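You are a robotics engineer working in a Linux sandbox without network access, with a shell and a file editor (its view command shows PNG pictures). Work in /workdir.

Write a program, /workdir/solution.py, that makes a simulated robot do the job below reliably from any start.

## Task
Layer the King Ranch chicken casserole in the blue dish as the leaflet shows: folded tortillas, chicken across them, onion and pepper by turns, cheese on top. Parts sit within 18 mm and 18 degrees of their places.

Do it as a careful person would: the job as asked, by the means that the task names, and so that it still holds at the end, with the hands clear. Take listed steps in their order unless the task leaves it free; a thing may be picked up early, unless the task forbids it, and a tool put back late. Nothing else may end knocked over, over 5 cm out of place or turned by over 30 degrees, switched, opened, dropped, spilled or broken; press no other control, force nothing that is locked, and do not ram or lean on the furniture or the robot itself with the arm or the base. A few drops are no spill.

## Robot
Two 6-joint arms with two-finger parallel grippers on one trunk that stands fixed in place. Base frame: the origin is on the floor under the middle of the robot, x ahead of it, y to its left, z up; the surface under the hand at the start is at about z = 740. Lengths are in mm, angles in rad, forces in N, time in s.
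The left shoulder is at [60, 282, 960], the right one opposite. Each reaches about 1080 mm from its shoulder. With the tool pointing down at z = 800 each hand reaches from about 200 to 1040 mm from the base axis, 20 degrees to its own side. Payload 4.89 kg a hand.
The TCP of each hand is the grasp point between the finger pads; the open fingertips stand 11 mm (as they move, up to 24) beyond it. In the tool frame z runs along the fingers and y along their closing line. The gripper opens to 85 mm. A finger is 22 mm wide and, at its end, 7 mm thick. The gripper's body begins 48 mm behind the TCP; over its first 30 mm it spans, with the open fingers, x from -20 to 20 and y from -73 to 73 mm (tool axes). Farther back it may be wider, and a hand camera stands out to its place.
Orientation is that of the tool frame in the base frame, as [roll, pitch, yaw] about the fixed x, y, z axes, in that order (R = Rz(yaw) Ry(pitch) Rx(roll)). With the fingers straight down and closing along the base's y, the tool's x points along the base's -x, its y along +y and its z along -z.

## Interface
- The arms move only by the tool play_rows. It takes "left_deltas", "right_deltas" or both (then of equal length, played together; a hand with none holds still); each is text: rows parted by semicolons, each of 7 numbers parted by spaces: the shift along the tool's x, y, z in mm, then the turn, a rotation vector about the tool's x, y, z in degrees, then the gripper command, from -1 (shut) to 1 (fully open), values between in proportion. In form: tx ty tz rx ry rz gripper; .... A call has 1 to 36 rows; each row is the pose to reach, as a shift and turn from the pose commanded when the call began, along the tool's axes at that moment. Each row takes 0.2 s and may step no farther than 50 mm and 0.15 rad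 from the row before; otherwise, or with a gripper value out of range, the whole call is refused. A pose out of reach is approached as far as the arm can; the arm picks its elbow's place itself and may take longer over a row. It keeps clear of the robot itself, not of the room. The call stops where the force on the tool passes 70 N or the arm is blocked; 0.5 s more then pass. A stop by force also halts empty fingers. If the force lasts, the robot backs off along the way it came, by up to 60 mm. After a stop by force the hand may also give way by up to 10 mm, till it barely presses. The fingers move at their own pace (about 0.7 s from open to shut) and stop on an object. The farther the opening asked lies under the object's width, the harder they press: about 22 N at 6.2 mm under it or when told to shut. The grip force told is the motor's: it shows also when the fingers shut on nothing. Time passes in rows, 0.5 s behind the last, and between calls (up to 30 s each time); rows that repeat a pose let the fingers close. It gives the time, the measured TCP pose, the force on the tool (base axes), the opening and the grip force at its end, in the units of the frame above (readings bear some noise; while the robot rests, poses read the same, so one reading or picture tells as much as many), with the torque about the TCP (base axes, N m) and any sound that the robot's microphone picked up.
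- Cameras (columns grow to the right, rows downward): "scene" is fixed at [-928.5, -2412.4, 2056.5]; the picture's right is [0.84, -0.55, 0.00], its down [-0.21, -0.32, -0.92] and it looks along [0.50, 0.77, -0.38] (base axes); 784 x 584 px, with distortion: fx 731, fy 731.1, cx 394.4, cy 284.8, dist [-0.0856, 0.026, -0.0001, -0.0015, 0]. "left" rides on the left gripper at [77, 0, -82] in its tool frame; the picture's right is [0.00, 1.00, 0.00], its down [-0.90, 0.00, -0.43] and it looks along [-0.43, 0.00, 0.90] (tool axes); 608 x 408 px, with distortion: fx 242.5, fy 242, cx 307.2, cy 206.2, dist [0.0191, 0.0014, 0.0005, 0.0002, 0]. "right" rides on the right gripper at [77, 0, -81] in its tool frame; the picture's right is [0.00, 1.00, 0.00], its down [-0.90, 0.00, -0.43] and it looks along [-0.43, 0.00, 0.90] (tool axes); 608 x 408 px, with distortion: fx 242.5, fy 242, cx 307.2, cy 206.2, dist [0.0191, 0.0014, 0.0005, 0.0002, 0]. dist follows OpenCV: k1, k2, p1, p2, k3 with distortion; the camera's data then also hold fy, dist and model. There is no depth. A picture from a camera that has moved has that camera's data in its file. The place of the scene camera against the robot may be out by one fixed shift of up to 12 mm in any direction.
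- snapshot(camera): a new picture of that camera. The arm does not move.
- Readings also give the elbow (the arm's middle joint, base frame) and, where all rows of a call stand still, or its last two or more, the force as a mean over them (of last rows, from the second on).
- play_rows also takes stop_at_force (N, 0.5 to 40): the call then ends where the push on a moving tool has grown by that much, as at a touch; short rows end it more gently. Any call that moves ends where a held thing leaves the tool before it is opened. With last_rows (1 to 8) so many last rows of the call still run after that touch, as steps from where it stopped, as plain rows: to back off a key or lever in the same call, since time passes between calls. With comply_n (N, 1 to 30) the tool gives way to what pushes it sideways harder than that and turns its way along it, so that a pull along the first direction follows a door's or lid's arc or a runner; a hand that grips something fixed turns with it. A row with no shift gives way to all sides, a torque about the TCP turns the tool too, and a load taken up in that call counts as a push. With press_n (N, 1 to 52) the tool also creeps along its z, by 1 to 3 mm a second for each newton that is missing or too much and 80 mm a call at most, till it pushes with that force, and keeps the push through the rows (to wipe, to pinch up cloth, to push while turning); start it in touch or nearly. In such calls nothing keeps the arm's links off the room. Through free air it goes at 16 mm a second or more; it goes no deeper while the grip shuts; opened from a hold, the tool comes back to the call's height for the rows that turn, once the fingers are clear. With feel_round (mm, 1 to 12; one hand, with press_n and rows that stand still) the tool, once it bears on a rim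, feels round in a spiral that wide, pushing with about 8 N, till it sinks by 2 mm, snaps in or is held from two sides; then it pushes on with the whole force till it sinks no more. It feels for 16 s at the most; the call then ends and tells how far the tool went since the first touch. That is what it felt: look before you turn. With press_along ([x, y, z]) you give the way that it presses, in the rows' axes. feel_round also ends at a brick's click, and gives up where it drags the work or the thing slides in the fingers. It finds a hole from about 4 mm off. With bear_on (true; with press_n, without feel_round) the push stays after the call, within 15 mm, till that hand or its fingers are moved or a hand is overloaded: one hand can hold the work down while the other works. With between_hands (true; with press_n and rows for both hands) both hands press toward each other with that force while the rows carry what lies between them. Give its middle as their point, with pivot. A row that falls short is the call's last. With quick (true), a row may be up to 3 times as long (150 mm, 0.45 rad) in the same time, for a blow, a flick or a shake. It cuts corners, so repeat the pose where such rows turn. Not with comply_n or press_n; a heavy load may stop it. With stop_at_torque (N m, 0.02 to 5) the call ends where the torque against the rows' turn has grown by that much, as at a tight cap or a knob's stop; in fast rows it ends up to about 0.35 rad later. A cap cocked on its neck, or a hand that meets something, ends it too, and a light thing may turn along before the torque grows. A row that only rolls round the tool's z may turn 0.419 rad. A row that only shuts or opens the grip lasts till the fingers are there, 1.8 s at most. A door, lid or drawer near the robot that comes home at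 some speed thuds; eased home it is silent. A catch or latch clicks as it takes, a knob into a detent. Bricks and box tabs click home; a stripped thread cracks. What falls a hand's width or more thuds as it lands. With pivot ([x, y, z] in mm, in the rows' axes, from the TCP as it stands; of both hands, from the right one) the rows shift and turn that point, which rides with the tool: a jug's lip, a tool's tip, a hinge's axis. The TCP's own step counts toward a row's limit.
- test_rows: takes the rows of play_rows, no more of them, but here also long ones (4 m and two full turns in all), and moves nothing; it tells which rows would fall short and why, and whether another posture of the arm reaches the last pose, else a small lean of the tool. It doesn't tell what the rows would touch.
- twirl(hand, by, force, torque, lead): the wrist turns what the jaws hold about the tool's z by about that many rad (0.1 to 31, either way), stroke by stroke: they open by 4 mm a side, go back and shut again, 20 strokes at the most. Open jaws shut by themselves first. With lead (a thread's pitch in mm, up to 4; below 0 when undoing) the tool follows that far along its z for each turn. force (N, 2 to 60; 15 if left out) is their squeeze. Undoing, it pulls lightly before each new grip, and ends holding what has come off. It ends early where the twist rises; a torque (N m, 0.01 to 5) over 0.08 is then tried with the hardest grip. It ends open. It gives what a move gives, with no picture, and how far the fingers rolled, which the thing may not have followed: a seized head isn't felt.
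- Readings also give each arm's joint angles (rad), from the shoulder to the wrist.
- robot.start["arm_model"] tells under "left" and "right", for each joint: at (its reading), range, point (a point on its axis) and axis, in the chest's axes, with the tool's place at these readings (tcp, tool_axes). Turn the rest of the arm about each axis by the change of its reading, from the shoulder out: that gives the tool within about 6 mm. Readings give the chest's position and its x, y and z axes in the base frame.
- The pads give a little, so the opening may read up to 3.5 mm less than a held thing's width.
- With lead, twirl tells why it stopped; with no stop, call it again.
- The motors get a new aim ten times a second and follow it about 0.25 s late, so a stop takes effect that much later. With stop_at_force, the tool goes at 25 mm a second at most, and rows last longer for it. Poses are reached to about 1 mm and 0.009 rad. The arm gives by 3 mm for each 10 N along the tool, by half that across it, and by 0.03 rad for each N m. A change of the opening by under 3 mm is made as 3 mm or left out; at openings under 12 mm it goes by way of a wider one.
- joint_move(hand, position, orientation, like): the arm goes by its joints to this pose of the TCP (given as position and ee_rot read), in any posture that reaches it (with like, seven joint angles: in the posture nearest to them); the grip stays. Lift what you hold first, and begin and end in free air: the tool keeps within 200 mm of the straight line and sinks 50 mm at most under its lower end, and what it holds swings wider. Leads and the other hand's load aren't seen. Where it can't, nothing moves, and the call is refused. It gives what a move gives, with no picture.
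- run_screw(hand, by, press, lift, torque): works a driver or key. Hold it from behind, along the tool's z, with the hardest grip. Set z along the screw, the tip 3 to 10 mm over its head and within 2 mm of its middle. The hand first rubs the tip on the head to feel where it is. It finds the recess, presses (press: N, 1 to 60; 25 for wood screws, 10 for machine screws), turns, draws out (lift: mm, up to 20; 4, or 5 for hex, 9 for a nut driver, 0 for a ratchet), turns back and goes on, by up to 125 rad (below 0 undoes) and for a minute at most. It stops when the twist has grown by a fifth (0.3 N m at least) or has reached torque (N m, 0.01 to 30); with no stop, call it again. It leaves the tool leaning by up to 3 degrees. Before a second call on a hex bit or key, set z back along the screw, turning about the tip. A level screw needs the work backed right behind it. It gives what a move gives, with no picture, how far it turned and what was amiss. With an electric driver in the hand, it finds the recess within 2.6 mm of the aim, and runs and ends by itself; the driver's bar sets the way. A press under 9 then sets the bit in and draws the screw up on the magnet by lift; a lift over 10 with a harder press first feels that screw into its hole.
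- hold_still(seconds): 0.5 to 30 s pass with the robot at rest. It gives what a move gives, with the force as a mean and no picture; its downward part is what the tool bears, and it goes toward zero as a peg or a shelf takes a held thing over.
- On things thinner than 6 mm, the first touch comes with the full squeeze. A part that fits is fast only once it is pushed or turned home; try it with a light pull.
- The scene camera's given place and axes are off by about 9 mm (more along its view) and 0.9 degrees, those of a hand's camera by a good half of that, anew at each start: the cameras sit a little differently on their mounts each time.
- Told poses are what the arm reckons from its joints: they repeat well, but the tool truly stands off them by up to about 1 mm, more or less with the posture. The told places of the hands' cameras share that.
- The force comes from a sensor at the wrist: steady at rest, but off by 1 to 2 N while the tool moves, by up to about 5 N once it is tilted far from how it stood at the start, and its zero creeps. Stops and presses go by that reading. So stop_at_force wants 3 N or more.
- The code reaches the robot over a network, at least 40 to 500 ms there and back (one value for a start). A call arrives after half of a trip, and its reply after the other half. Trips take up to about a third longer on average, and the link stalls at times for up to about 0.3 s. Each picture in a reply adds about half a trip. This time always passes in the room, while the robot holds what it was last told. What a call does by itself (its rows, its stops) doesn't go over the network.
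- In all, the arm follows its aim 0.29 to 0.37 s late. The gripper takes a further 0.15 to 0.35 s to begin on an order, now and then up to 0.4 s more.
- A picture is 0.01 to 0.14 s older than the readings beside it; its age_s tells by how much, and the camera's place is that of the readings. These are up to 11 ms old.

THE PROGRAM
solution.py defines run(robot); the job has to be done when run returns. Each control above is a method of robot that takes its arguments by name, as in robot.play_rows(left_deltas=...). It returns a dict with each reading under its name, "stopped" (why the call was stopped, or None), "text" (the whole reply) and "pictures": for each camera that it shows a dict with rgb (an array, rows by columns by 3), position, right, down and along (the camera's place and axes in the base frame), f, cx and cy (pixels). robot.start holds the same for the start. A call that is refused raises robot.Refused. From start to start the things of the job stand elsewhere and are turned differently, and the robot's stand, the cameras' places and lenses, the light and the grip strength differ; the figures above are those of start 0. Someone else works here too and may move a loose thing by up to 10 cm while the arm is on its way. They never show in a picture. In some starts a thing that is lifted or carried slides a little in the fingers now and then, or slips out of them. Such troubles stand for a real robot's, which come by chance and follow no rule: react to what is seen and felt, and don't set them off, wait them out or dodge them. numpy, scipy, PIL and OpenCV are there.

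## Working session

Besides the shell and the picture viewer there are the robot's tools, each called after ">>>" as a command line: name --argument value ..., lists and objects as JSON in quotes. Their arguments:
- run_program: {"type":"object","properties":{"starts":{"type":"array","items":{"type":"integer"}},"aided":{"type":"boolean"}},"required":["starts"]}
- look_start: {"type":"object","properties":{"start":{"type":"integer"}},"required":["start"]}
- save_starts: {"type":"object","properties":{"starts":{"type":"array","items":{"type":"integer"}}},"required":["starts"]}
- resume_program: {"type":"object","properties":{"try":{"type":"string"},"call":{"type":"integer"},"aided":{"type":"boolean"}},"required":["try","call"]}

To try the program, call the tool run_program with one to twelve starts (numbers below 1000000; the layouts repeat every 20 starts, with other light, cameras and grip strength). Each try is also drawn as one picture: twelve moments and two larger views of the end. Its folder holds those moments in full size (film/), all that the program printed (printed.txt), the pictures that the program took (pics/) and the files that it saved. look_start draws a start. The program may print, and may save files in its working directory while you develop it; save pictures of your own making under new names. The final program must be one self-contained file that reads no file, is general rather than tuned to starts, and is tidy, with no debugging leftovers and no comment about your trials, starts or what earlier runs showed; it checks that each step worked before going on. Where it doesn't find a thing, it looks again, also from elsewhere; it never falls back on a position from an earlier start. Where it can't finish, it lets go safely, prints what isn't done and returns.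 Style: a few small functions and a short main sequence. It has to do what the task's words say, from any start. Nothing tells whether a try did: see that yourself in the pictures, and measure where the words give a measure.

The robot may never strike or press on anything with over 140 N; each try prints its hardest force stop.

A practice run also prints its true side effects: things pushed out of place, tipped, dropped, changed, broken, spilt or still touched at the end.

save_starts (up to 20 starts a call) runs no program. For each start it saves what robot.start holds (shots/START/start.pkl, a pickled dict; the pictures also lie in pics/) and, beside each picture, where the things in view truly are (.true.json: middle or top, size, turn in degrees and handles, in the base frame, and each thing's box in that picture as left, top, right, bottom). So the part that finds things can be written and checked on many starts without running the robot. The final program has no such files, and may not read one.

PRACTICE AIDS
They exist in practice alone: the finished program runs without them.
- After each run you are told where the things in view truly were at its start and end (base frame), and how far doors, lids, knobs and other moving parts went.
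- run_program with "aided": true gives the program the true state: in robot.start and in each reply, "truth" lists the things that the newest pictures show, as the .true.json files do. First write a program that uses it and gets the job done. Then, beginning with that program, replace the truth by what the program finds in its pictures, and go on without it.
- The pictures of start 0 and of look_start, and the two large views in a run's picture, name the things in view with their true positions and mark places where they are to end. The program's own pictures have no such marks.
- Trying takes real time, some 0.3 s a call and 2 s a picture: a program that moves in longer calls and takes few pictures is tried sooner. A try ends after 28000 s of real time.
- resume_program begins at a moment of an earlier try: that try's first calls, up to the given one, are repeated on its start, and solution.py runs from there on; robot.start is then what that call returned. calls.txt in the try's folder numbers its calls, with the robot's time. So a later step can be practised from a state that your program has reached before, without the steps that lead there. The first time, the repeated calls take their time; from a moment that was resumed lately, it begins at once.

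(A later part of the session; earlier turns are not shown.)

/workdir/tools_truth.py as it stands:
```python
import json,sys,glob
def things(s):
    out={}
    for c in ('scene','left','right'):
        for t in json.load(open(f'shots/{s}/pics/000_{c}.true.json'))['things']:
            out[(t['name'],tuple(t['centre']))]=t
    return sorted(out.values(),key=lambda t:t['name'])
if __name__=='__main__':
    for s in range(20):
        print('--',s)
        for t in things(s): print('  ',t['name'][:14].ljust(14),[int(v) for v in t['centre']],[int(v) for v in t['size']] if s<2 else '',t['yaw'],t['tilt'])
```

View /workdir/pics/m0.png

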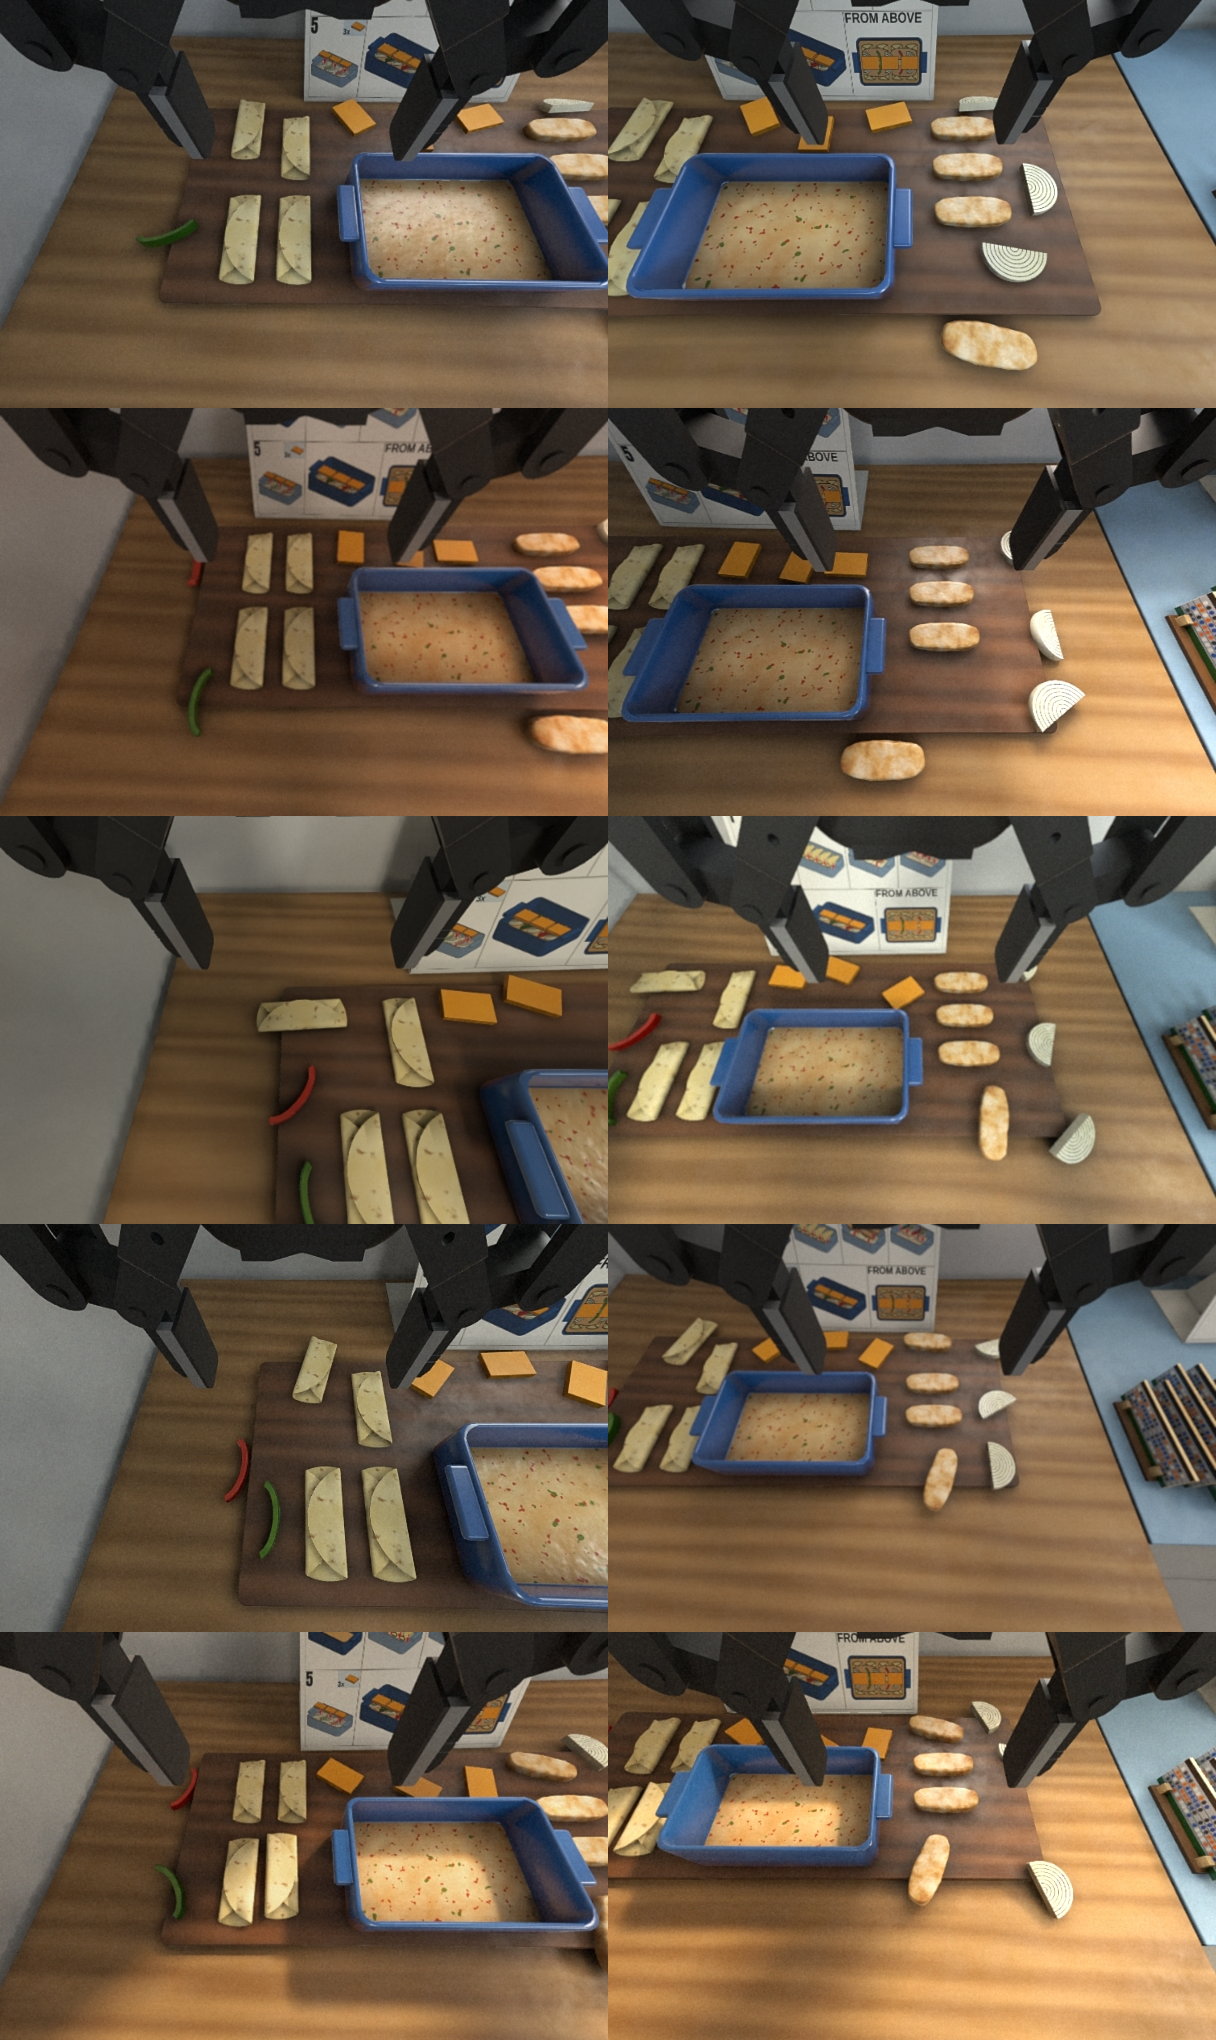

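```bash
cd /workdir; python3 tools_truth.py | tail -n +188 | awk '{printf "%s", $0; if (NR%2==0) print ""; }' | sed 's/  */ /g'
python3 - <<'E'
import pickle,numpy as np
from PIL import Image
for s in range(20):
    d=pickle.load(open(f'/workdir/shots/{s}/start.pkl','rb'))
    print(s,d['left_position'],d['left_ee_rot'],d['right_position'],d['right_ee_rot'],d['chest position'],d['pictures']['left']['f'],d['pictures']['left']['dist'][:2], d['pictures']['scene']['position'])
ims=[]
for s in range(5,20):
    d=pickle.load(open(f'/workdir/shots/{s}/start.pkl','rb'))
    ims.append(np.asarray(Image.fromarray(d['pictures']['right']['rgb'][::-1,::-1]).resize((456,306))))
Image.fromarray(np.vstack([np.hstack(ims[i:i+3]) for i in range(0,15,3)])).save('/workdir/pics/mr.png')
E
```

```text
-- 11 cheese slice [743, 156, 759] -118.0 0
 cheese slice [761, 46, 759] -108.0 0 cheese slice [775, -106, 759] 90.0 0
 chicken piece [435, -73, 749] 84.0 0 chicken piece [610, -236, 763] -90.0 0
 chicken piece [690, -236, 763] -90.0 0 chicken piece [770, -236, 763] -90.0 0
 folded tortill [565, 245, 761] -90.0 0 folded tortill [519, 408, 761] -11.0 0
 folded tortill [735, 245, 761] -90.0 0 folded tortill [735, 325, 761] -90.0 0
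 green pepper s [436, 178, 747] 176.0 0 half onion sli [439, -251, 754] 113.0 12
 half onion sli [646, -382, 761] -29.0 0 half onion sli [730, -363, 761] 3.0 0
 red pepper str [775, 440, 759] -175.0 14-- 12
 cheese slice [835, 78, 759] -90.0 0 cheese slice [843, -5, 759] -10.0 0
 cheese slice [859, -95, 759] -8.0 0 chicken piece [541, -292, 763] -150.0 0
 chicken piece [660, -286, 763] -90.0 0 chicken piece [740, -286, 763] -90.0 0
 chicken piece [842, -287, 763] -46.0 0 folded tortill [615, 195, 761] -90.0 0
 folded tortill [615, 275, 761] -90.0 0 folded tortill [785, 195, 761] -90.0 0
 folded tortill [865, 341, 761] 15.0 0 green pepper s [590, 374, 761] -67.0 0
 half onion sli [565, -433, 761] 156.0 0 half onion sli [739, -454, 757] -11.0 16
 half onion sli [834, -449, 759] 47.0 15 red pepper str [727, 392, 757] -117.0 22
-- 13 cheese slice [804, 159, 759] 137.0 0
 cheese slice [792, 33, 759] -84.0 0 cheese slice [823, -151, 759] 79.0 0
 chicken piece [533, -207, 763] -13.0 0 chicken piece [660, -236, 763] -90.0 0
 chicken piece [740, -236, 763] -90.0 0 chicken piece [856, -237, 763] 176.0 0
 folded tortill [615, 245, 761] -90.0 0 folded tortill [615, 325, 761] -90.0 0
 folded tortill [785, 245, 761] -90.0 0 folded tortill [896, 371, 755] 0.0 22
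 green pepper s [640, 452, 752] 169.0 90 half onion sli [543, -398, 758] -121.0 28
 half onion sli [689, -399, 758] -157.0 19 half onion sli [840, -327, 761] -40.0 0
 red pepper str [745, 405, 761] -104.0 0-- 14
 cheese slice [803, 198, 759] 131.0 0 cheese slice [785, 70, 759] -90.0 0
 cheese slice [763, -67, 759] -168.0 0 chicken piece [438, -274, 749] -89.0 0
 chicken piece [610, -186, 763] -90.0 0 chicken piece [690, -186, 763] -90.0 0
 chicken piece [770, -186, 763] -90.0 0 folded tortill [565, 295, 761] -90.0 0
 folded tortill [520, 463, 761] -115.0 0 folded tortill [735, 295, 761] -90.0 0
 folded tortill [735, 375, 761] -90.0 0 green pepper s [458, 290, 747] 179.0 0
 half onion sli [432, -156, 753] 140.0 13 half onion sli [665, -331, 761] -153.0 0
 half onion sli [796, -316, 761] 59.0 0 red pepper str [697, 489, 758] -131.0 27
-- 15 cheese slice [732, 149, 759] -41.0 0
 cheese slice [785, 34, 759] 32.0 0 cheese slice [739, -75, 759] -99.0 0
 chicken piece [492, -264, 763] -179.0 0 chicken piece [610, -236, 763] -90.0 0
 chicken piece [690, -236, 763] -90.0 0 chicken piece [781, -211, 763] -123.0 0
 folded tortill [565, 245, 761] -90.0 0 folded tortill [565, 325, 761] -90.0 0
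 folded tortill [735, 245, 761] -90.0 0 folded tortill [735, 325, 761] -90.0 0
 green pepper s [516, 435, 758] 17.0 28 half onion sli [507, -379, 761] -47.0 0
 half onion sli [642, -379, 761] -173.0 0 half onion sli [768, -348, 761] -90.0 0
 red pepper str [768, 424, 759] 50.0 33-- 16
 cheese slice [785, 128, 759] -90.0 0 cheese slice [727, 24, 759] 4.0 0
 cheese slice [755, -82, 759] -79.0 0 chicken piece [455, -362, 760] 1.0 12
 chicken piece [610, -236, 763] -90.0 0 chicken piece [690, -236, 763] -90.0 0
 chicken piece [770, -236, 763] -90.0 0 folded tortill [577, 249, 761] -90.0 0
 folded tortill [565, 325, 761] -90.0 0 folded tortill [735, 245, 761] -90.0 0
 folded tortill [780, 412, 761] 41.0 0 green pepper s [565, 395, 761] -90.0 0
 half onion sli [448, -214, 756] 21.0 27 half onion sli [610, -387, 761] -140.0 0
 half onion sli [771, -378, 761] -62.0 0 red pepper str [673, 412, 761] -4.0 0
-- 17 cheese slice [796, 255, 759] 176.0 0
 cheese slice [785, 120, 759] -90.0 0 cheese slice [817, 13, 759] 103.0 0
 chicken piece [530, -136, 763] -90.0 0 chicken piece [610, -136, 763] -90.0 0
 chicken piece [690, -136, 763] -90.0 0 chicken piece [770, -136, 763] -90.0 0
 folded tortill [565, 345, 761] -90.0 0 folded tortill [565, 425, 761] -90.0 0
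 folded tortill [735, 345, 761] -90.0 0 folded tortill [769, 527, 761] -2.0 0
 green pepper s [539, 522, 761] -36.0 0 half onion sli [448, -223, 754] 155.0 18
 half onion sli [645, -268, 761] 145.0 0 half onion sli [824, -265, 761] -104.0 0
 red pepper str [667, 521, 761] 153.0 0-- 18
 cheese slice [785, 184, 759] 90.0 0 cheese slice [795, 84, 759] 38.0 0
 cheese slice [861, -55, 759] 105.0 0 chicken piece [580, -186, 763] -90.0 0
 chicken piece [660, -186, 763] -90.0 0 chicken piece [740, -186, 763] -90.0 0
 chicken piece [892, -208, 761] -166.0 12 folded tortill [615, 295, 761] -90.0 0
 folded tortill [615, 375, 761] -90.0 0 folded tortill [785, 295, 761] -90.0 0
 folded tortill [849, 464, 761] -128.0 0 green pepper s [566, 439, 761] -75.0 0
 half onion sli [502, -338, 756] -120.0 18 half onion sli [696, -352, 757] -49.0 22
 half onion sli [810, -343, 760] -174.0 19 red pepper str [663, 475, 761] 25.0 0
-- 19 cheese slice [770, 39, 759] -96.0 0
 cheese slice [793, -56, 759] 154.0 0 cheese slice [873, -165, 759] -95.0 0
 chicken piece [537, -285, 763] -107.0 0 chicken piece [660, -286, 763] -90.0 0
 chicken piece [740, -286, 763] -90.0 0 chicken piece [820, -286, 763] -90.0 0
 folded tortill [615, 195, 761] -90.0 0 folded tortill [615, 275, 761] -90.0 0
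 folded tortill [820, 173, 761] -100.0 0 folded tortill [785, 275, 761] -90.0 0
 green pepper s [575, 377, 761] -104.0 0 half onion sli [551, -441, 761] 46.0 18
 half onion sli [665, -413, 761] -166.0 0 half onion sli [793, -399, 761] 81.0 0
 red pepper str [759, 377, 761] -9.0 00 [528.6, 286.4, 1031.3] [3.141, 0.0, 3.142] [552.5, -93.9, 1014.8] [-3.14, -0.002, 3.14] [0.1, 0.0, 960.1] 242.5 [0.0191 0.0014] [ -928.5 -2412.4  2056.5]
1 [522.8, 341.1, 1060.7] [-3.142, 0.0, -3.142] [553.9, -85.8, 1056.1] [3.141, 0.0, 3.141] [0.2, -0.0, 960.2] 242.5 [0.0191 0.0014] [-1039.1 -2185.8  2152.7]
2 [682.6, 398.9, 1019.1] [3.141, -0.002, -3.142] [545.7, -127.3, 1118.2] [3.142, 0.0, -3.141] [0.0, 0.0, 960.0] 242.5 [0.0191 0.0014] [-1030.8 -2292.3  2153.7]
3 [662.5, 305.0, 1011.7] [-3.141, 0.0, 3.142] [507.4, -237.7, 1119.1] [3.142, 0.0, -3.141] [0.1, 0.1, 960.0] 242.5 [0.0191 0.0014] [-1056.6 -2498.9  1939. ]
4 [632.4, 286.7, 1061.4] [-3.142, 0.0, -3.14] [547.0, -121.7, 1045.9] [-3.141, 0.002, -3.142] [-0.0, 0.0, 960.1] 242.5 [0.0191 0.0014] [-1121.4 -2212.3  2059.8]
5 [608.6, 359.6, 1096.0] [3.141, 0.0, 3.142] [627.6, -257.5, 1084.4] [3.141, 0.0, -3.141] [0.1, 0.2, 959.8] 242.5 [0.0191 0.0014] [ -780.4 -2611.7  1938.9]
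6 [681.2, 278.0, 1021.8] [3.141, 0.002, 3.14] [575.8, -284.5, 1101.8] [3.142, 0.0, -3.141] [0.1, -0.0, 960.1] 242.5 [0.0191 0.0014] [ -672.6 -2319.1  2310.4]
7 [649.3, 213.0, 1030.9] [-3.142, -0.004, 3.141] [700.9, -341.7, 1045.3] [3.142, 0.0, -3.141] [0.0, -0.1, 960.1] 242.5 [0.0191 0.0014] [ -818.6 -2673.2  1859.8]
8 [660.4, 461.4, 1050.7] [-3.142, 0.0, -3.141] [549.1, -113.5, 1076.2] [3.141, 0.0, 3.141] [0.1, -0.1, 960.0] 242.5 [0.0191 0.0014] [ -741.5 -2399.2  2131.5]
9 [625.4, 211.7, 1090.6] [-3.142, 0.0, -3.141] [567.7, -176.2, 1115.8] [-3.141, 0.002, -3.141] [0.2, 0.1, 960.0] 242.5 [0.0191 0.0014] [ -966.  -2655.2  1793.7]
10 [661.1, 279.4, 1085.3] [-3.141, 0.0, -3.142] [522.9, -201.6, 1086.9] [3.14, 0.0, -3.142] [0.1, 0.0, 959.9] 242.5 [0.0191 0.0014] [ -653.8 -3293.4  1460.4]
11 [630.5, 362.3, 1068.5] [3.142, 0.0, -3.142] [551.6, -248.6, 1068.7] [-3.142, 0.0, 3.142] [0.0, 0.1, 960.2] 242.5 [0.0191 0.0014] [ -556.1 -2752.3  1812.5]
12 [639.2, 347.5, 1099.9] [3.141, 0.0, -3.142] [698.1, -251.4, 1023.8] [3.141, 0.0, 3.142] [-0.0, 0.0, 959.8] 242.5 [0.0191 0.0014] [ -428.  -2784.2  1862.3]
13 [479.3, 291.2, 1090.9] [-3.14, -0.003, -3.14] [521.2, -207.1, 1108.7] [3.14, 0.002, -3.142] [0.1, -0.1, 960.0] 242.5 [0.0191 0.0014] [ -603.  -3014.2  1145.2]
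14 [681.5, 414.0, 1017.0] [3.142, 0.0, 3.141] [552.4, -95.2, 1094.7] [3.14, 0.002, 3.141] [-0.1, 0.1, 959.9] 242.5 [0.0191 0.0014] [-1536.2 -3568.9  2315.6]
15 [687.7, 415.1, 1030.0] [-3.142, 0.0, -3.14] [540.4, -149.2, 1075.9] [3.141, 0.0, -3.141] [-0.1, -0.0, 959.9] 242.5 [0.0191 0.0014] [ -506.4 -2511.1  2137.4]
16 [509.6, 234.4, 1056.5] [3.141, 0.0, -3.142] [586.4, -165.7, 1053.1] [-3.142, 0.002, -3.142] [-0.0, 0.2, 960.0] 242.5 [0.0191 0.0014] [-1201.9 -2678.   2201.8]
17 [538.1, 371.6, 1086.9] [3.141, 0.0, 3.141] [554.5, -82.5, 1066.6] [-3.141, 0.0, -3.141] [-0.1, -0.2, 960.2] 242.5 [0.0191 0.0014] [ -878.8 -2513.8  1867.5]
18 [524.6, 279.6, 1099.4] [3.14, -0.002, -3.14] [605.7, -101.6, 1045.1] [-3.141, 0.0, 3.141] [-0.3, -0.1, 959.9] 242.5 [0.0191 0.0014] [ -930.6 -2143.9  2264.5]
19 [573.6, 223.8, 1063.8] [-3.142, 0.0, -3.141] [645.5, -240.3, 1101.2] [3.142, 0.0, 3.141] [-0.1, -0.1, 960.1] 242.5 [0.0191 0.0014] [ -865.2 -2275.5  2261.3]
```

View /workdir/pics/mr.png

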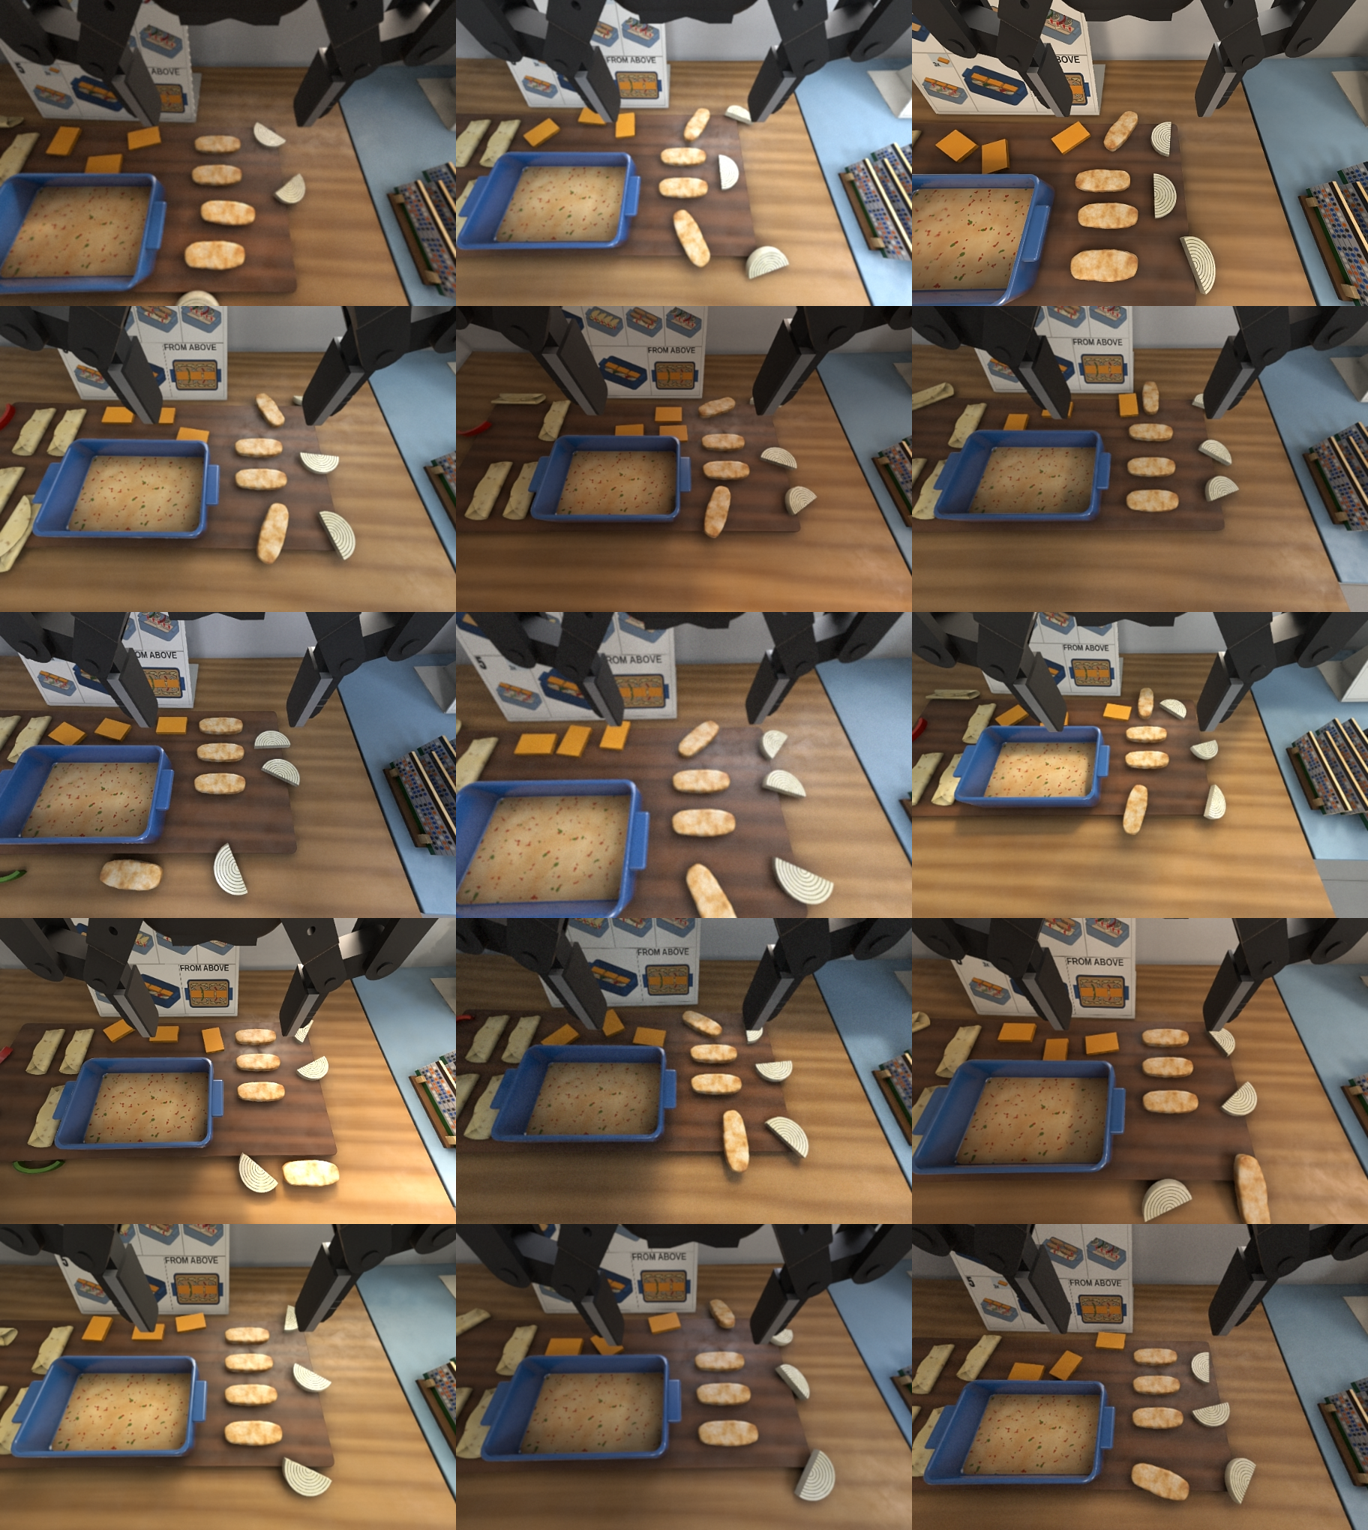

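```bash
cd /workdir; cat > solution.py <<'E'
import numpy as np, pickle
from scipy.spatial.transform import Rotation as Rot
DOWN=np.diag([-1.,1.,-1.])
def ori(yaw=0,pitch=0):
    return Rot.from_euler('z',yaw,degrees=True).as_matrix()@Rot.from_euler('y',-pitch,degrees=True).as_matrix()@DOWN
class Arm:
    def __init__(s,robot,side):
        s.robot=robot;s.side=side
        s.p=np.array(robot.start[side+'_position']);s.R=Rot.from_euler('xyz',robot.start[side+'_ee_rot']).as_matrix();s.g=1
    def go(s,p,R=None,g=None,**k):
        R=s.R if R is None else R
        g=s.g if g is None else g
        d=s.R.T@(np.array(p,float)-s.p); r=Rot.from_matrix(s.R.T@R).as_rotvec()
        n=int(max(np.linalg.norm(d)/40,np.linalg.norm(r)/0.12))+1
        rows=';'.join(' '.join('%.3f'%v for v in [*(d*i/n),*np.degrees(r*i/n),g]) for i in list(range(1,n+1))+[n])
        o=s.robot.play_rows(**{s.side+'_deltas':rows},**k)
        s.p=np.array(p,float);s.R=R;s.g=g
        print(o['text']); print(list(o['pictures']))
        return o
def run(robot):
    print(robot.start.keys())
    L=Arm(robot,'left');R=Arm(robot,'right')
    L.go([500,400,1050])
    R.go([600,70,1050])
    R.go([760,70,1000],ori(0,40)); robot.snapshot(camera='right')
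    R.go([830,70,960],ori(0,45)); robot.snapshot(camera='right')
    R.go([840,0,900],ori(0,45)); robot.snapshot(camera='right')
    R.go([840,140,900],ori(0,45)); robot.snapshot(camera='right')
    R.go([860,140,980],ori(0,45)); robot.snapshot(camera='right')
    R.go([860,0,980],ori(0,45)); o=robot.snapshot(camera='right')
    print(o['text'],o.keys())
    R.go([600,70,1000],ori(0,-15)); robot.snapshot(camera='right')
E
```

```text
(no output)
```

>>> run_program --starts '[0]' --aided true

```text
start 0: the program ran to its end; ended at 22 s after 16 calls; force stops 0; side effects: none; picture: runs/003_start0/film.png
truly, at the start (base frame, mm): folded tortilla middle [565.0, 295.0, 761.0], turned -90.0 degrees; folded tortilla middle [565.0, 375.0, 761.0], turned -90.0 degrees; folded tortilla middle [735.0, 295.0, 761.0], turned -90.0 degrees; folded tortilla middle [776.0, 383.0, 761.0], turned 89.0 degrees; chicken piece middle [437.0, -189.0, 749.0], turned 81.0 degrees; chicken piece middle [610.0, -186.0, 763.0], turned -90.0 degrees; chicken piece middle [690.0, -186.0, 763.0], turned -90.0 degrees; chicken piece middle [770.0, -186.0, 763.0], turned -90.0 degrees; half onion slice middle [532.0, -233.0, 761.0], turned 170.0 degrees; half onion slice middle [650.0, -298.0, 761.0], turned -90.0 degrees; half onion slice middle [840.0, -224.0, 757.0], turned 10.0 degrees; green pepper strip middle [564.0, 487.0, 758.0], turned -169.0 degrees; red pepper strip middle [793.0, 493.0, 757.0], turned -52.0 degrees; cheese slice middle [805.0, 185.0, 759.0], turned 30.0 degrees; cheese slice middle [763.0, 74.0, 759.0], turned 180.0 degrees; cheese slice middle [803.0, -53.0, 759.0], turned 107.0 degrees
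truly, at the end (base frame, mm): folded tortilla middle [565.0, 295.0, 761.0], turned -90.0 degrees; folded tortilla middle [565.0, 375.0, 761.0], turned -90.0 degrees; folded tortilla middle [735.0, 295.0, 761.0], turned -90.0 degrees; folded tortilla middle [776.0, 383.0, 761.0], turned 89.0 degrees; chicken piece middle [437.0, -189.0, 749.0], turned 81.0 degrees; chicken piece middle [610.0, -186.0, 763.0], turned -90.0 degrees; chicken piece middle [690.0, -186.0, 763.0], turned -90.0 degrees; chicken piece middle [770.0, -186.0, 763.0], turned -90.0 degrees; half onion slice middle [532.0, -233.0, 761.0], turned 170.0 degrees; half onion slice middle [650.0, -298.0, 761.0], turned -90.0 degrees; half onion slice middle [840.0, -224.0, 757.0], turned 10.0 degrees; green pepper strip middle [564.0, 487.0, 758.0], turned -169.0 degrees; red pepper strip middle [793.0, 493.0, 757.0], turned -52.0 degrees; cheese slice middle [805.0, 185.0, 759.0], turned 30.0 degrees; cheese slice middle [763.0, 74.0, 759.0], turned 180.0 degrees; cheese slice middle [803.0, -53.0, 759.0], turned 107.0 degrees
91]
chest position: [0.1, 0.0, 960.1]
chest axes: [[1.0, 0.0001, 0.0], [-0.0001, 1.0, 0.0001], [0.0, -0.0001, 1.0]]
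[]
time_s: 15.4
left_position: [500.1, 400.1, 1050.2]
left_ee_rot: [3.141, 0.0, 3.142]
left_wrist_force: [0.8, 0.7, 0.7]
left_torque: [-0.11, 0.11, -0.01]
left_gripper_width: 85.2
left_gripper_force: 0.0
left_joint angles: [-0.264, -0.147, 0.0, 1.944, 1.798, 1.571, -0.265]
left_elbow: [2.0, 397.1, 1380.0]
right_position: [859.8, 139.6, 980.4]
right_ee_rot: [3.14, 0.785, 3.138]
right_wrist_force: [0.8, 0.3, -0.9]
right_torque: [-0.05, -0.02, 0.0]
right_gripper_width: 85.2
right_gripper_force: 0.0
right_joint angles: [0.567, 1.059, 0.0, 0.717, 2.478, 1.96, 0.426]
right_elbow: [369.1, -215.1, 1168.1]
right joints allow a turn about the tool's z of: [2.618, -3.491]
chest position: [0.1, 0.0, 960.1]
chest axes: [[1.0, 0.0, 0.0], [0.0, 1.0, 0.0], [0.0, 0.0, 1.0]]
[]
time_s: 17.9
left_position: [500.1, 400.1, 1050.2]
left_ee_rot: [3.141, 0.0, 3.14]
left_wrist_force: [1.1, 0.8, 0.6]
left_torque: [-0.09, 0.14, 0.0]
left_gripper_width: 85.2
left_gripper_force: 0.1
left_joint angles: [-0.264, -0.147, 0.0, 1.944, 1.798, 1.571, -0.265]
left_elbow: [2.0, 397.1, 1380.0]
right_position: [860.1, 0.2, 980.9]
right_ee_rot: [3.138, 0.787, 3.138]
right_wrist_force: [1.0, 0.6, 0.1]
right_torque: [-0.08, 0.13, -0.03]
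right_gripper_width: 85.2
right_gripper_force: 0.0
right_joint angles: [0.41, 0.831, 0.0, 1.168, 2.742, 1.855, 0.3]
right_elbow: [345.0, -288.0, 1246.9]
right joints allow a turn about the tool's z of: [2.618, -3.316]
chest position: [0.1, 0.0, 960.1]
chest axes: [[1.0, -0.0001, 0.0], [0.0001, 1.0, -0.0001], [0.0, 0.0001, 1.0]]
[]
taken dict_keys(['stopped', 'text', 'taken', 'truth', 'pictures'])
time_s: 21.3
left_position: [500.0, 400.2, 1050.2]
left_ee_rot: [3.141, 0.0, 3.142]
left_wrist_force: [0.4, 0.7, -0.4]
left_torque: [-0.1, 0.06, -0.01]
left_gripper_width: 85.2
left_gripper_force: 0.1
left_joint angles: [-0.264, -0.147, 0.0, 1.944, 1.798, 1.571, -0.265]
left_elbow: [2.0, 397.1, 1380.0]
right_position: [599.7, 70.2, 1000.4]
right_ee_rot: [3.138, -0.257, 3.14]
right_wrist_force: [0.2, -0.4, -0.2]
right_torque: [0.05, 0.03, -0.02]
right_gripper_width: 85.2
right_gripper_force: 0.1
right_joint angles: [0.51, 0.703, 0.0, 0.937, 1.417, 1.443, 0.497]
right_elbow: [296.9, -280.1, 1284.0]
right joints allow a turn about the tool's z of: [2.443, -3.491]
chest position: [0.1, 0.0, 960.1]
chest axes: [[1.0, 0.0, 0.0], [0.0, 1.0, 0.0], [0.0, 0.0, 1.0]]
[]
```

```bash
cd /workdir; ls -R runs/003_start0; cat runs/003_start0/calls.txt | cut -c1-200; python3 - <<'E'
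from PIL import Image
import glob,numpy as np
fs=sorted(glob.glob('/workdir/runs/003_start0/pics/*right.png'))
print(fs)
ims=[np.asarray(Image.open(f).convert('RGB'))[::-1,::-1] for f in fs][-7:]
ims.append(ims[0]*0)
Image.fromarray(np.vstack([np.hstack(ims[i:i+2]) for i in range(0,8,2)])).save('/workdir/pics/leaf.png')
E
```

```text
runs/003_start0:
calls.txt
film
film.png
pics
printed.txt
solution.py

runs/003_start0/film:
00_0s.png
01_0s.png
02_6s.png
03_6s.png
04_6s.png
05_13s.png
06_13s.png
07_18s.png
08_18s.png
09_18s.png
10_22s.png
11_22s.png

runs/003_start0/pics:
000_left.json
000_left.png
000_right.json
000_right.png
000_scene.json
000_scene.png
005_right.json
005_right.png
007_right.json
007_right.png
009_right.json
009_right.png
012_right.json
012_right.png
014_right.json
014_right.png
016_right.json
016_right.png
019_right.json
019_right.png
1 1.7 s play_rows
2 3.8 s play_rows
3 6.2 s play_rows
4 6.5 s snapshot
5 8.4 s play_rows
6 8.8 s snapshot
7 10.7 s play_rows
8 11.0 s snapshot
9 13.1 s play_rows
10 13.5 s snapshot
11 15.4 s play_rows
12 15.7 s snapshot
13 17.9 s play_rows
14 18.2 s snapshot
15 21.3 s play_rows
16 21.6 s snapshot
['/workdir/runs/003_start0/pics/000_right.png', '/workdir/runs/003_start0/pics/005_right.png', '/workdir/runs/003_start0/pics/007_right.png', '/workdir/runs/003_start0/pics/009_right.png', '/workdir/runs/003_start0/pics/012_right.png', '/workdir/runs/003_start0/pics/014_right.png', '/workdir/runs/003_start0/pics/016_right.png', '/workdir/runs/003_start0/pics/019_right.png']
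```

View /workdir/pics/leaf.png

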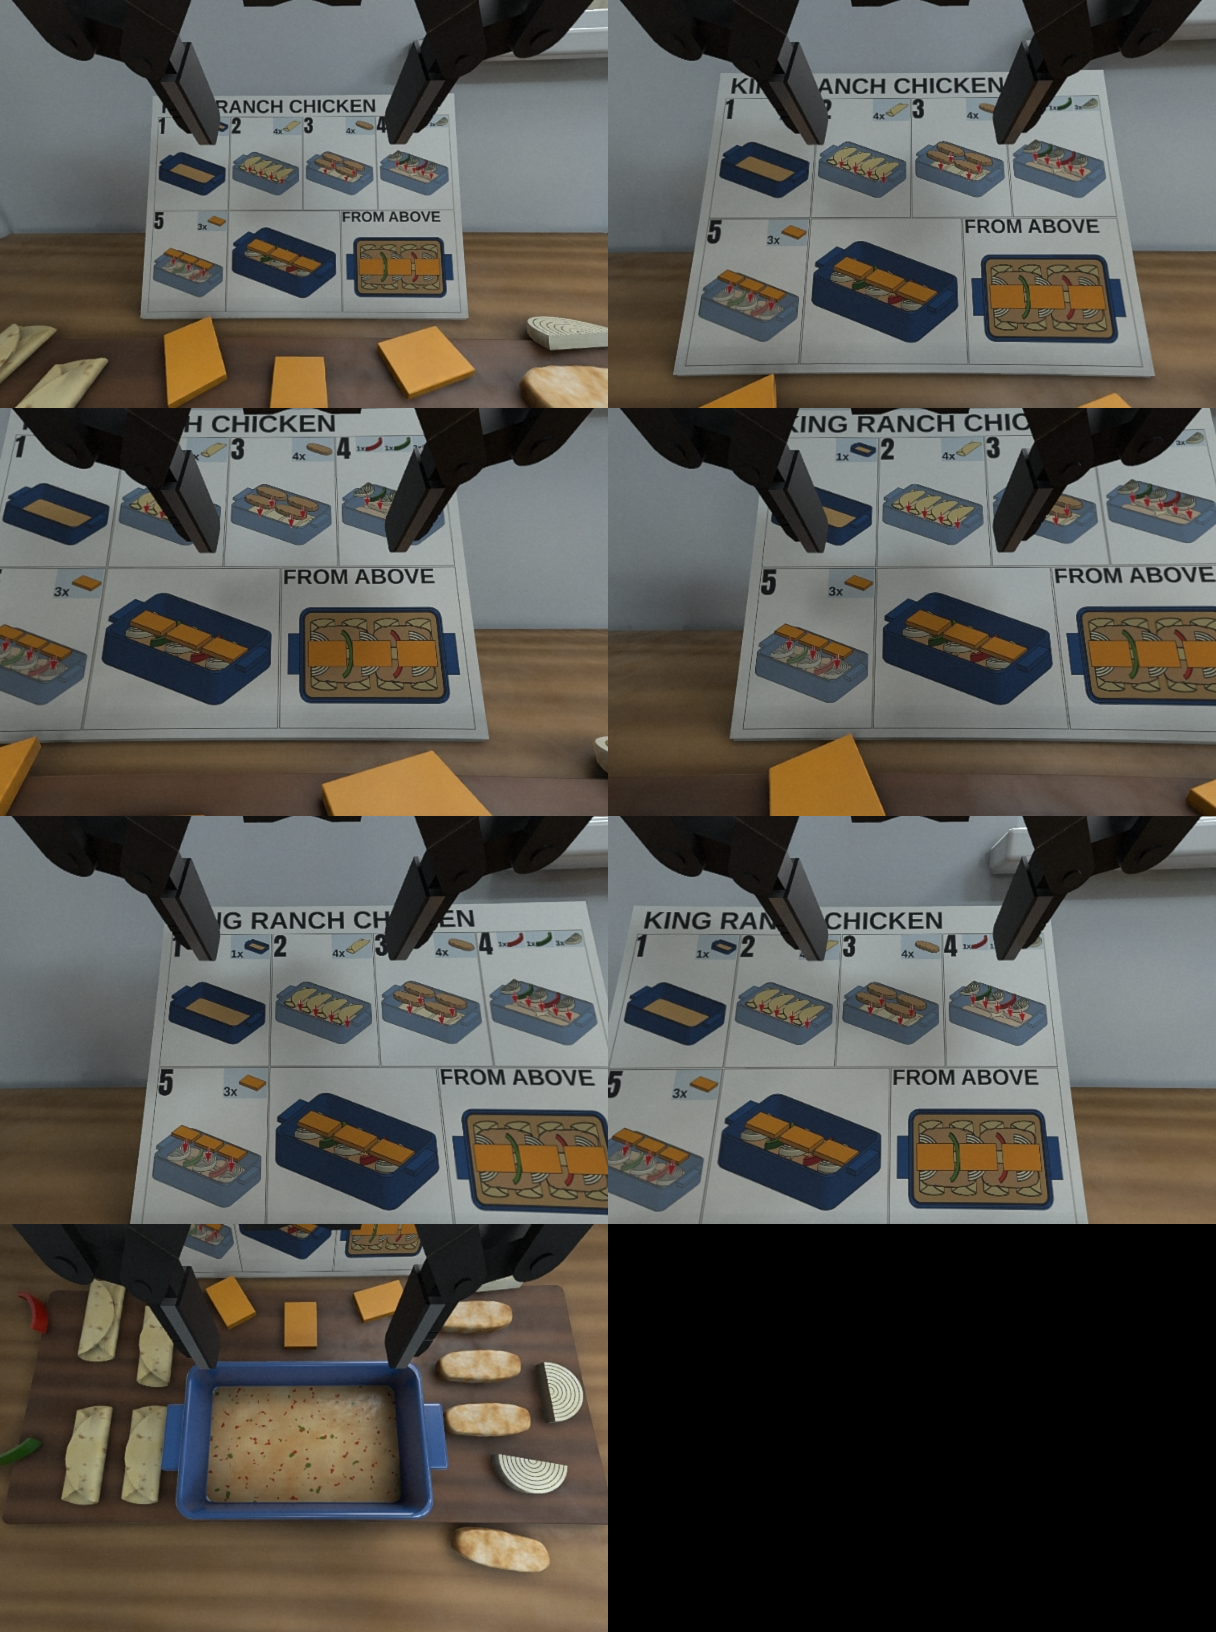

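View /workdir/runs/003_start0/film.png

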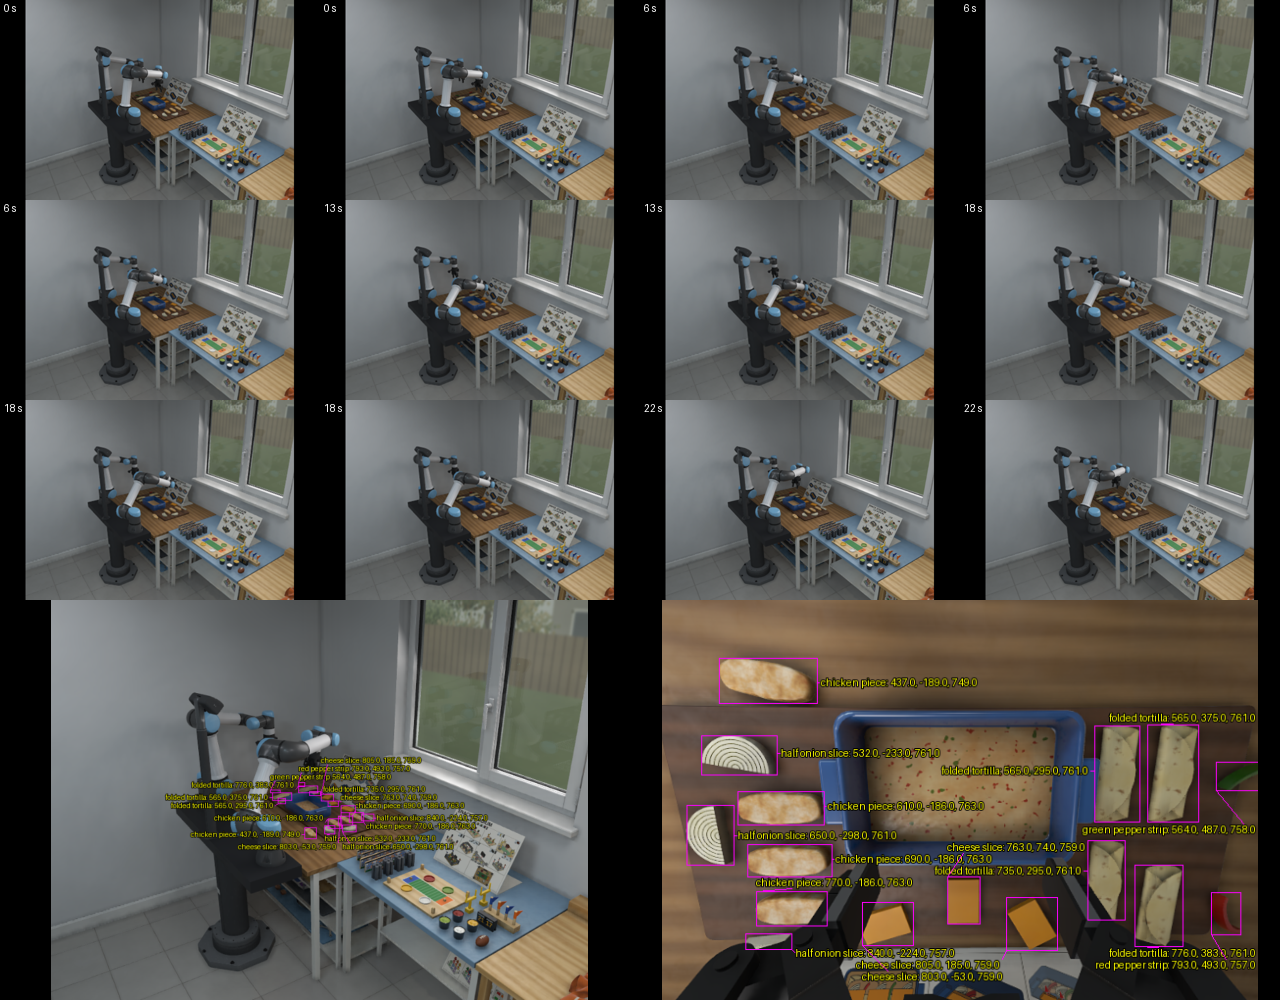

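```bash
cd /workdir; cat > geo.py <<'E'
import json,numpy as np,cv2
from PIL import Image
def load(f):
    c=json.load(open(f.replace('.png','.json')))
    c={k:(np.array(v) if isinstance(v,list) else v) for k,v in c.items()}
    c['rgb']=np.asarray(Image.open(f).convert('RGB'));return c
def K(c): return np.array([[c['f'],0,c['cx']],[0,c['fy'],c['cy']],[0,0,1]])
def rays(c,uv):
    n=cv2.undistortPoints(np.array(uv,float).reshape(-1,1,2),K(c),c['dist']).reshape(-1,2)
    return n[:,:1]*c['right']+n[:,1:]*c['down']+c['along']
def proj(c,P):
    P=np.asarray(P,float);d=P-c['position'];z=d@c['along'];x=d@c['right']/z;y=d@c['down']/z
    k1,k2,p1,p2,_=c['dist'];r=x*x+y*y;s=1+k1*r+k2*r*r
    return np.stack([c['f']*(x*s+2*p1*x*y+p2*(r+2*x*x))+c['cx'],c['fy']*(y*s+p1*(r+2*y*y)+2*p2*x*y)+c['cy']],-1)
def tri(obs):
    A=np.zeros((3,3));b=np.zeros(3)
    for c,uv in obs:
        d=rays(c,[uv])[0];d/=np.linalg.norm(d);M=np.eye(3)-np.outer(d,d);A+=M;b+=M@c['position']
    return np.linalg.solve(A,b)
def onz(c,uv,z):
    d=rays(c,uv);return c['position']+d*((z-c['position'][2])/d[:,2:])
E
python3 - <<'E'
from geo import *
c={n:load(f'runs/003_start0/pics/{n:03d}_right.png') for n in (0,5,7,9,12,14,16,19)}
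f=lambda u,v:(607-u,407-v)
print(tri([(c[5],f(141,316)),(c[7],f(674-608,374)),(c[12],f(731-608,739-408))]))
print(tri([(c[5],f(467,316)),(c[7],f(1154-608,375)),(c[9],f(488,739-408))]))
print(tri([(c[5],f(454,95)),(c[7],f(1103-608,70)),(c[14],f(585,902-816))]))
print(tri([(c[5],f(153,96)),(c[7],f(722-608,73)),(c[16],f(634-608,906-816))]))
for z in (754,800,810,820,830): print(z,onz(c[19],[f(178,1510-1224),f(432,1510-1224),f(183,1365-1224),f(425,1365-1224)],z).round().tolist())
E
```

```text
[873.49094604 274.66019476 748.27050385]
[ 871.6797453  -142.07832357  748.95565085]
[1019.33863473 -142.97715402 1007.56349173]
[1020.64943364  273.99004723 1005.57275015]
754 [[496.0, 236.0, 754.0], [494.0, -106.0, 754.0], [705.0, 247.0, 754.0], [703.0, -118.0, 754.0]]
800 [[503.0, 214.0, 800.0], [501.0, -83.0, 800.0], [684.0, 224.0, 800.0], [682.0, -93.0, 800.0]]
810 [[504.0, 209.0, 810.0], [503.0, -77.0, 810.0], [679.0, 219.0, 810.0], [678.0, -87.0, 810.0]]
820 [[506.0, 205.0, 820.0], [504.0, -72.0, 820.0], [675.0, 213.0, 820.0], [673.0, -82.0, 820.0]]
830 [[507.0, 200.0, 830.0], [506.0, -67.0, 830.0], [670.0, 208.0, 830.0], [669.0, -76.0, 830.0]]
```

```bash
cd /workdir; python3 - <<'E'
s=open('solution.py').read()
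s=s[:s.index('def run')].replace("print(o['text']); print(list(o['pictures']))","print(o['stopped'],o[s.side+'_position'])")
s+='''def run(robot):
    L=Arm(robot,'left');R=Arm(robot,'right')
    L.go([450,450,1050])
    R.go([600,70,1050])
    R.go([760,70,1000],ori(0,60))
    up=np.array([148,0,258.])/297.4;n=np.array([up[2],0,-up[0]])
    O=ori(0,60)
    def view(y,v,d=112):
        t=np.array([872,y,748])+v*up
        cam=t-n*d
        R.go(cam-O@np.array([77,0,-82]),O);robot.snapshot(camera='right')
    for y in (215,118,15,-90): view(y,178)
    for y,v in ((-65,62),(-45,50),(-85,70),(90,62),(215,55)): view(y,v)
    R.go([760,70,1000],ori(0,60))
'''
open('solution.py','w').write(s)
E
```

```text
(no output)
```

>>> run_program --starts '[0]' --aided true

```text
start 0: the program ran to its end; ended at 31 s after 22 calls; force stops 0; side effects: none; picture: runs/004_start0/film.png
truly, at the start (base frame, mm): folded tortilla middle [565.0, 295.0, 761.0], turned -90.0 degrees; folded tortilla middle [565.0, 375.0, 761.0], turned -90.0 degrees; folded tortilla middle [735.0, 295.0, 761.0], turned -90.0 degrees; folded tortilla middle [776.0, 383.0, 761.0], turned 89.0 degrees; chicken piece middle [437.0, -189.0, 749.0], turned 81.0 degrees; chicken piece middle [610.0, -186.0, 763.0], turned -90.0 degrees; chicken piece middle [690.0, -186.0, 763.0], turned -90.0 degrees; chicken piece middle [770.0, -186.0, 763.0], turned -90.0 degrees; half onion slice middle [532.0, -233.0, 761.0], turned 170.0 degrees; half onion slice middle [650.0, -298.0, 761.0], turned -90.0 degrees; half onion slice middle [840.0, -224.0, 757.0], turned 10.0 degrees; green pepper strip middle [564.0, 487.0, 758.0], turned -169.0 degrees; red pepper strip middle [793.0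, 493.0, 757.0], turned -52.0 degrees; cheese slice middle [805.0, 185.0, 759.0], turned 30.0 degrees; cheese slice middle [763.0, 74.0, 759.0], turned 180.0 degrees; cheese slice middle [803.0, -53.0, 759.0], turned 107.0 degrees
truly, at the end (base frame, mm): folded tortilla middle [565.0, 295.0, 761.0], turned -90.0 degrees; folded tortilla middle [565.0, 375.0, 761.0], turned -90.0 degrees; folded tortilla middle [735.0, 295.0, 761.0], turned -90.0 degrees; folded tortilla middle [776.0, 383.0, 761.0], turned 89.0 degrees; chicken piece middle [437.0, -189.0, 749.0], turned 81.0 degrees; chicken piece middle [610.0, -186.0, 763.0], turned -90.0 degrees; chicken piece middle [690.0, -186.0, 763.0], turned -90.0 degrees; chicken piece middle [770.0, -186.0, 763.0], turned -90.0 degrees; half onion slice middle [532.0, -233.0, 761.0], turned 170.0 degrees; half onion slice middle [650.0, -298.0, 761.0], turned -90.0 degrees; half onion slice middle [840.0, -224.0, 757.0], turned 10.0 degrees; green pepper strip middle [564.0, 487.0, 758.0], turned -169.0 degrees; red pepper strip middle [793.0, 493.0, 757.0], turned -52.0 degrees; cheese slice middle [805.0, 185.0, 759.0], turned 30.0 degrees; cheese slice middle [763.0, 74.0, 759.0], turned 180.0 degrees; cheese slice middle [803.0, -53.0, 759.0], turned 107.0 degrees
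None [449.8, 450.2, 1049.7]
None [599.6, 70.6, 1049.9]
None [759.9, 69.8, 1000.2]
None [917.6, 177.5, 988.1]
None [918.2, 80.2, 988.5]
None [917.7, -22.4, 987.7]
None [918.5, -127.6, 987.9]
None [860.7, -102.3, 887.3]
None [854.7, -82.3, 877.6]
None [864.7, -122.4, 894.0]
None [859.9, 52.6, 887.6]
None [856.7, 177.6, 881.7]
None [704.9, 31.8, 1004.3]
```

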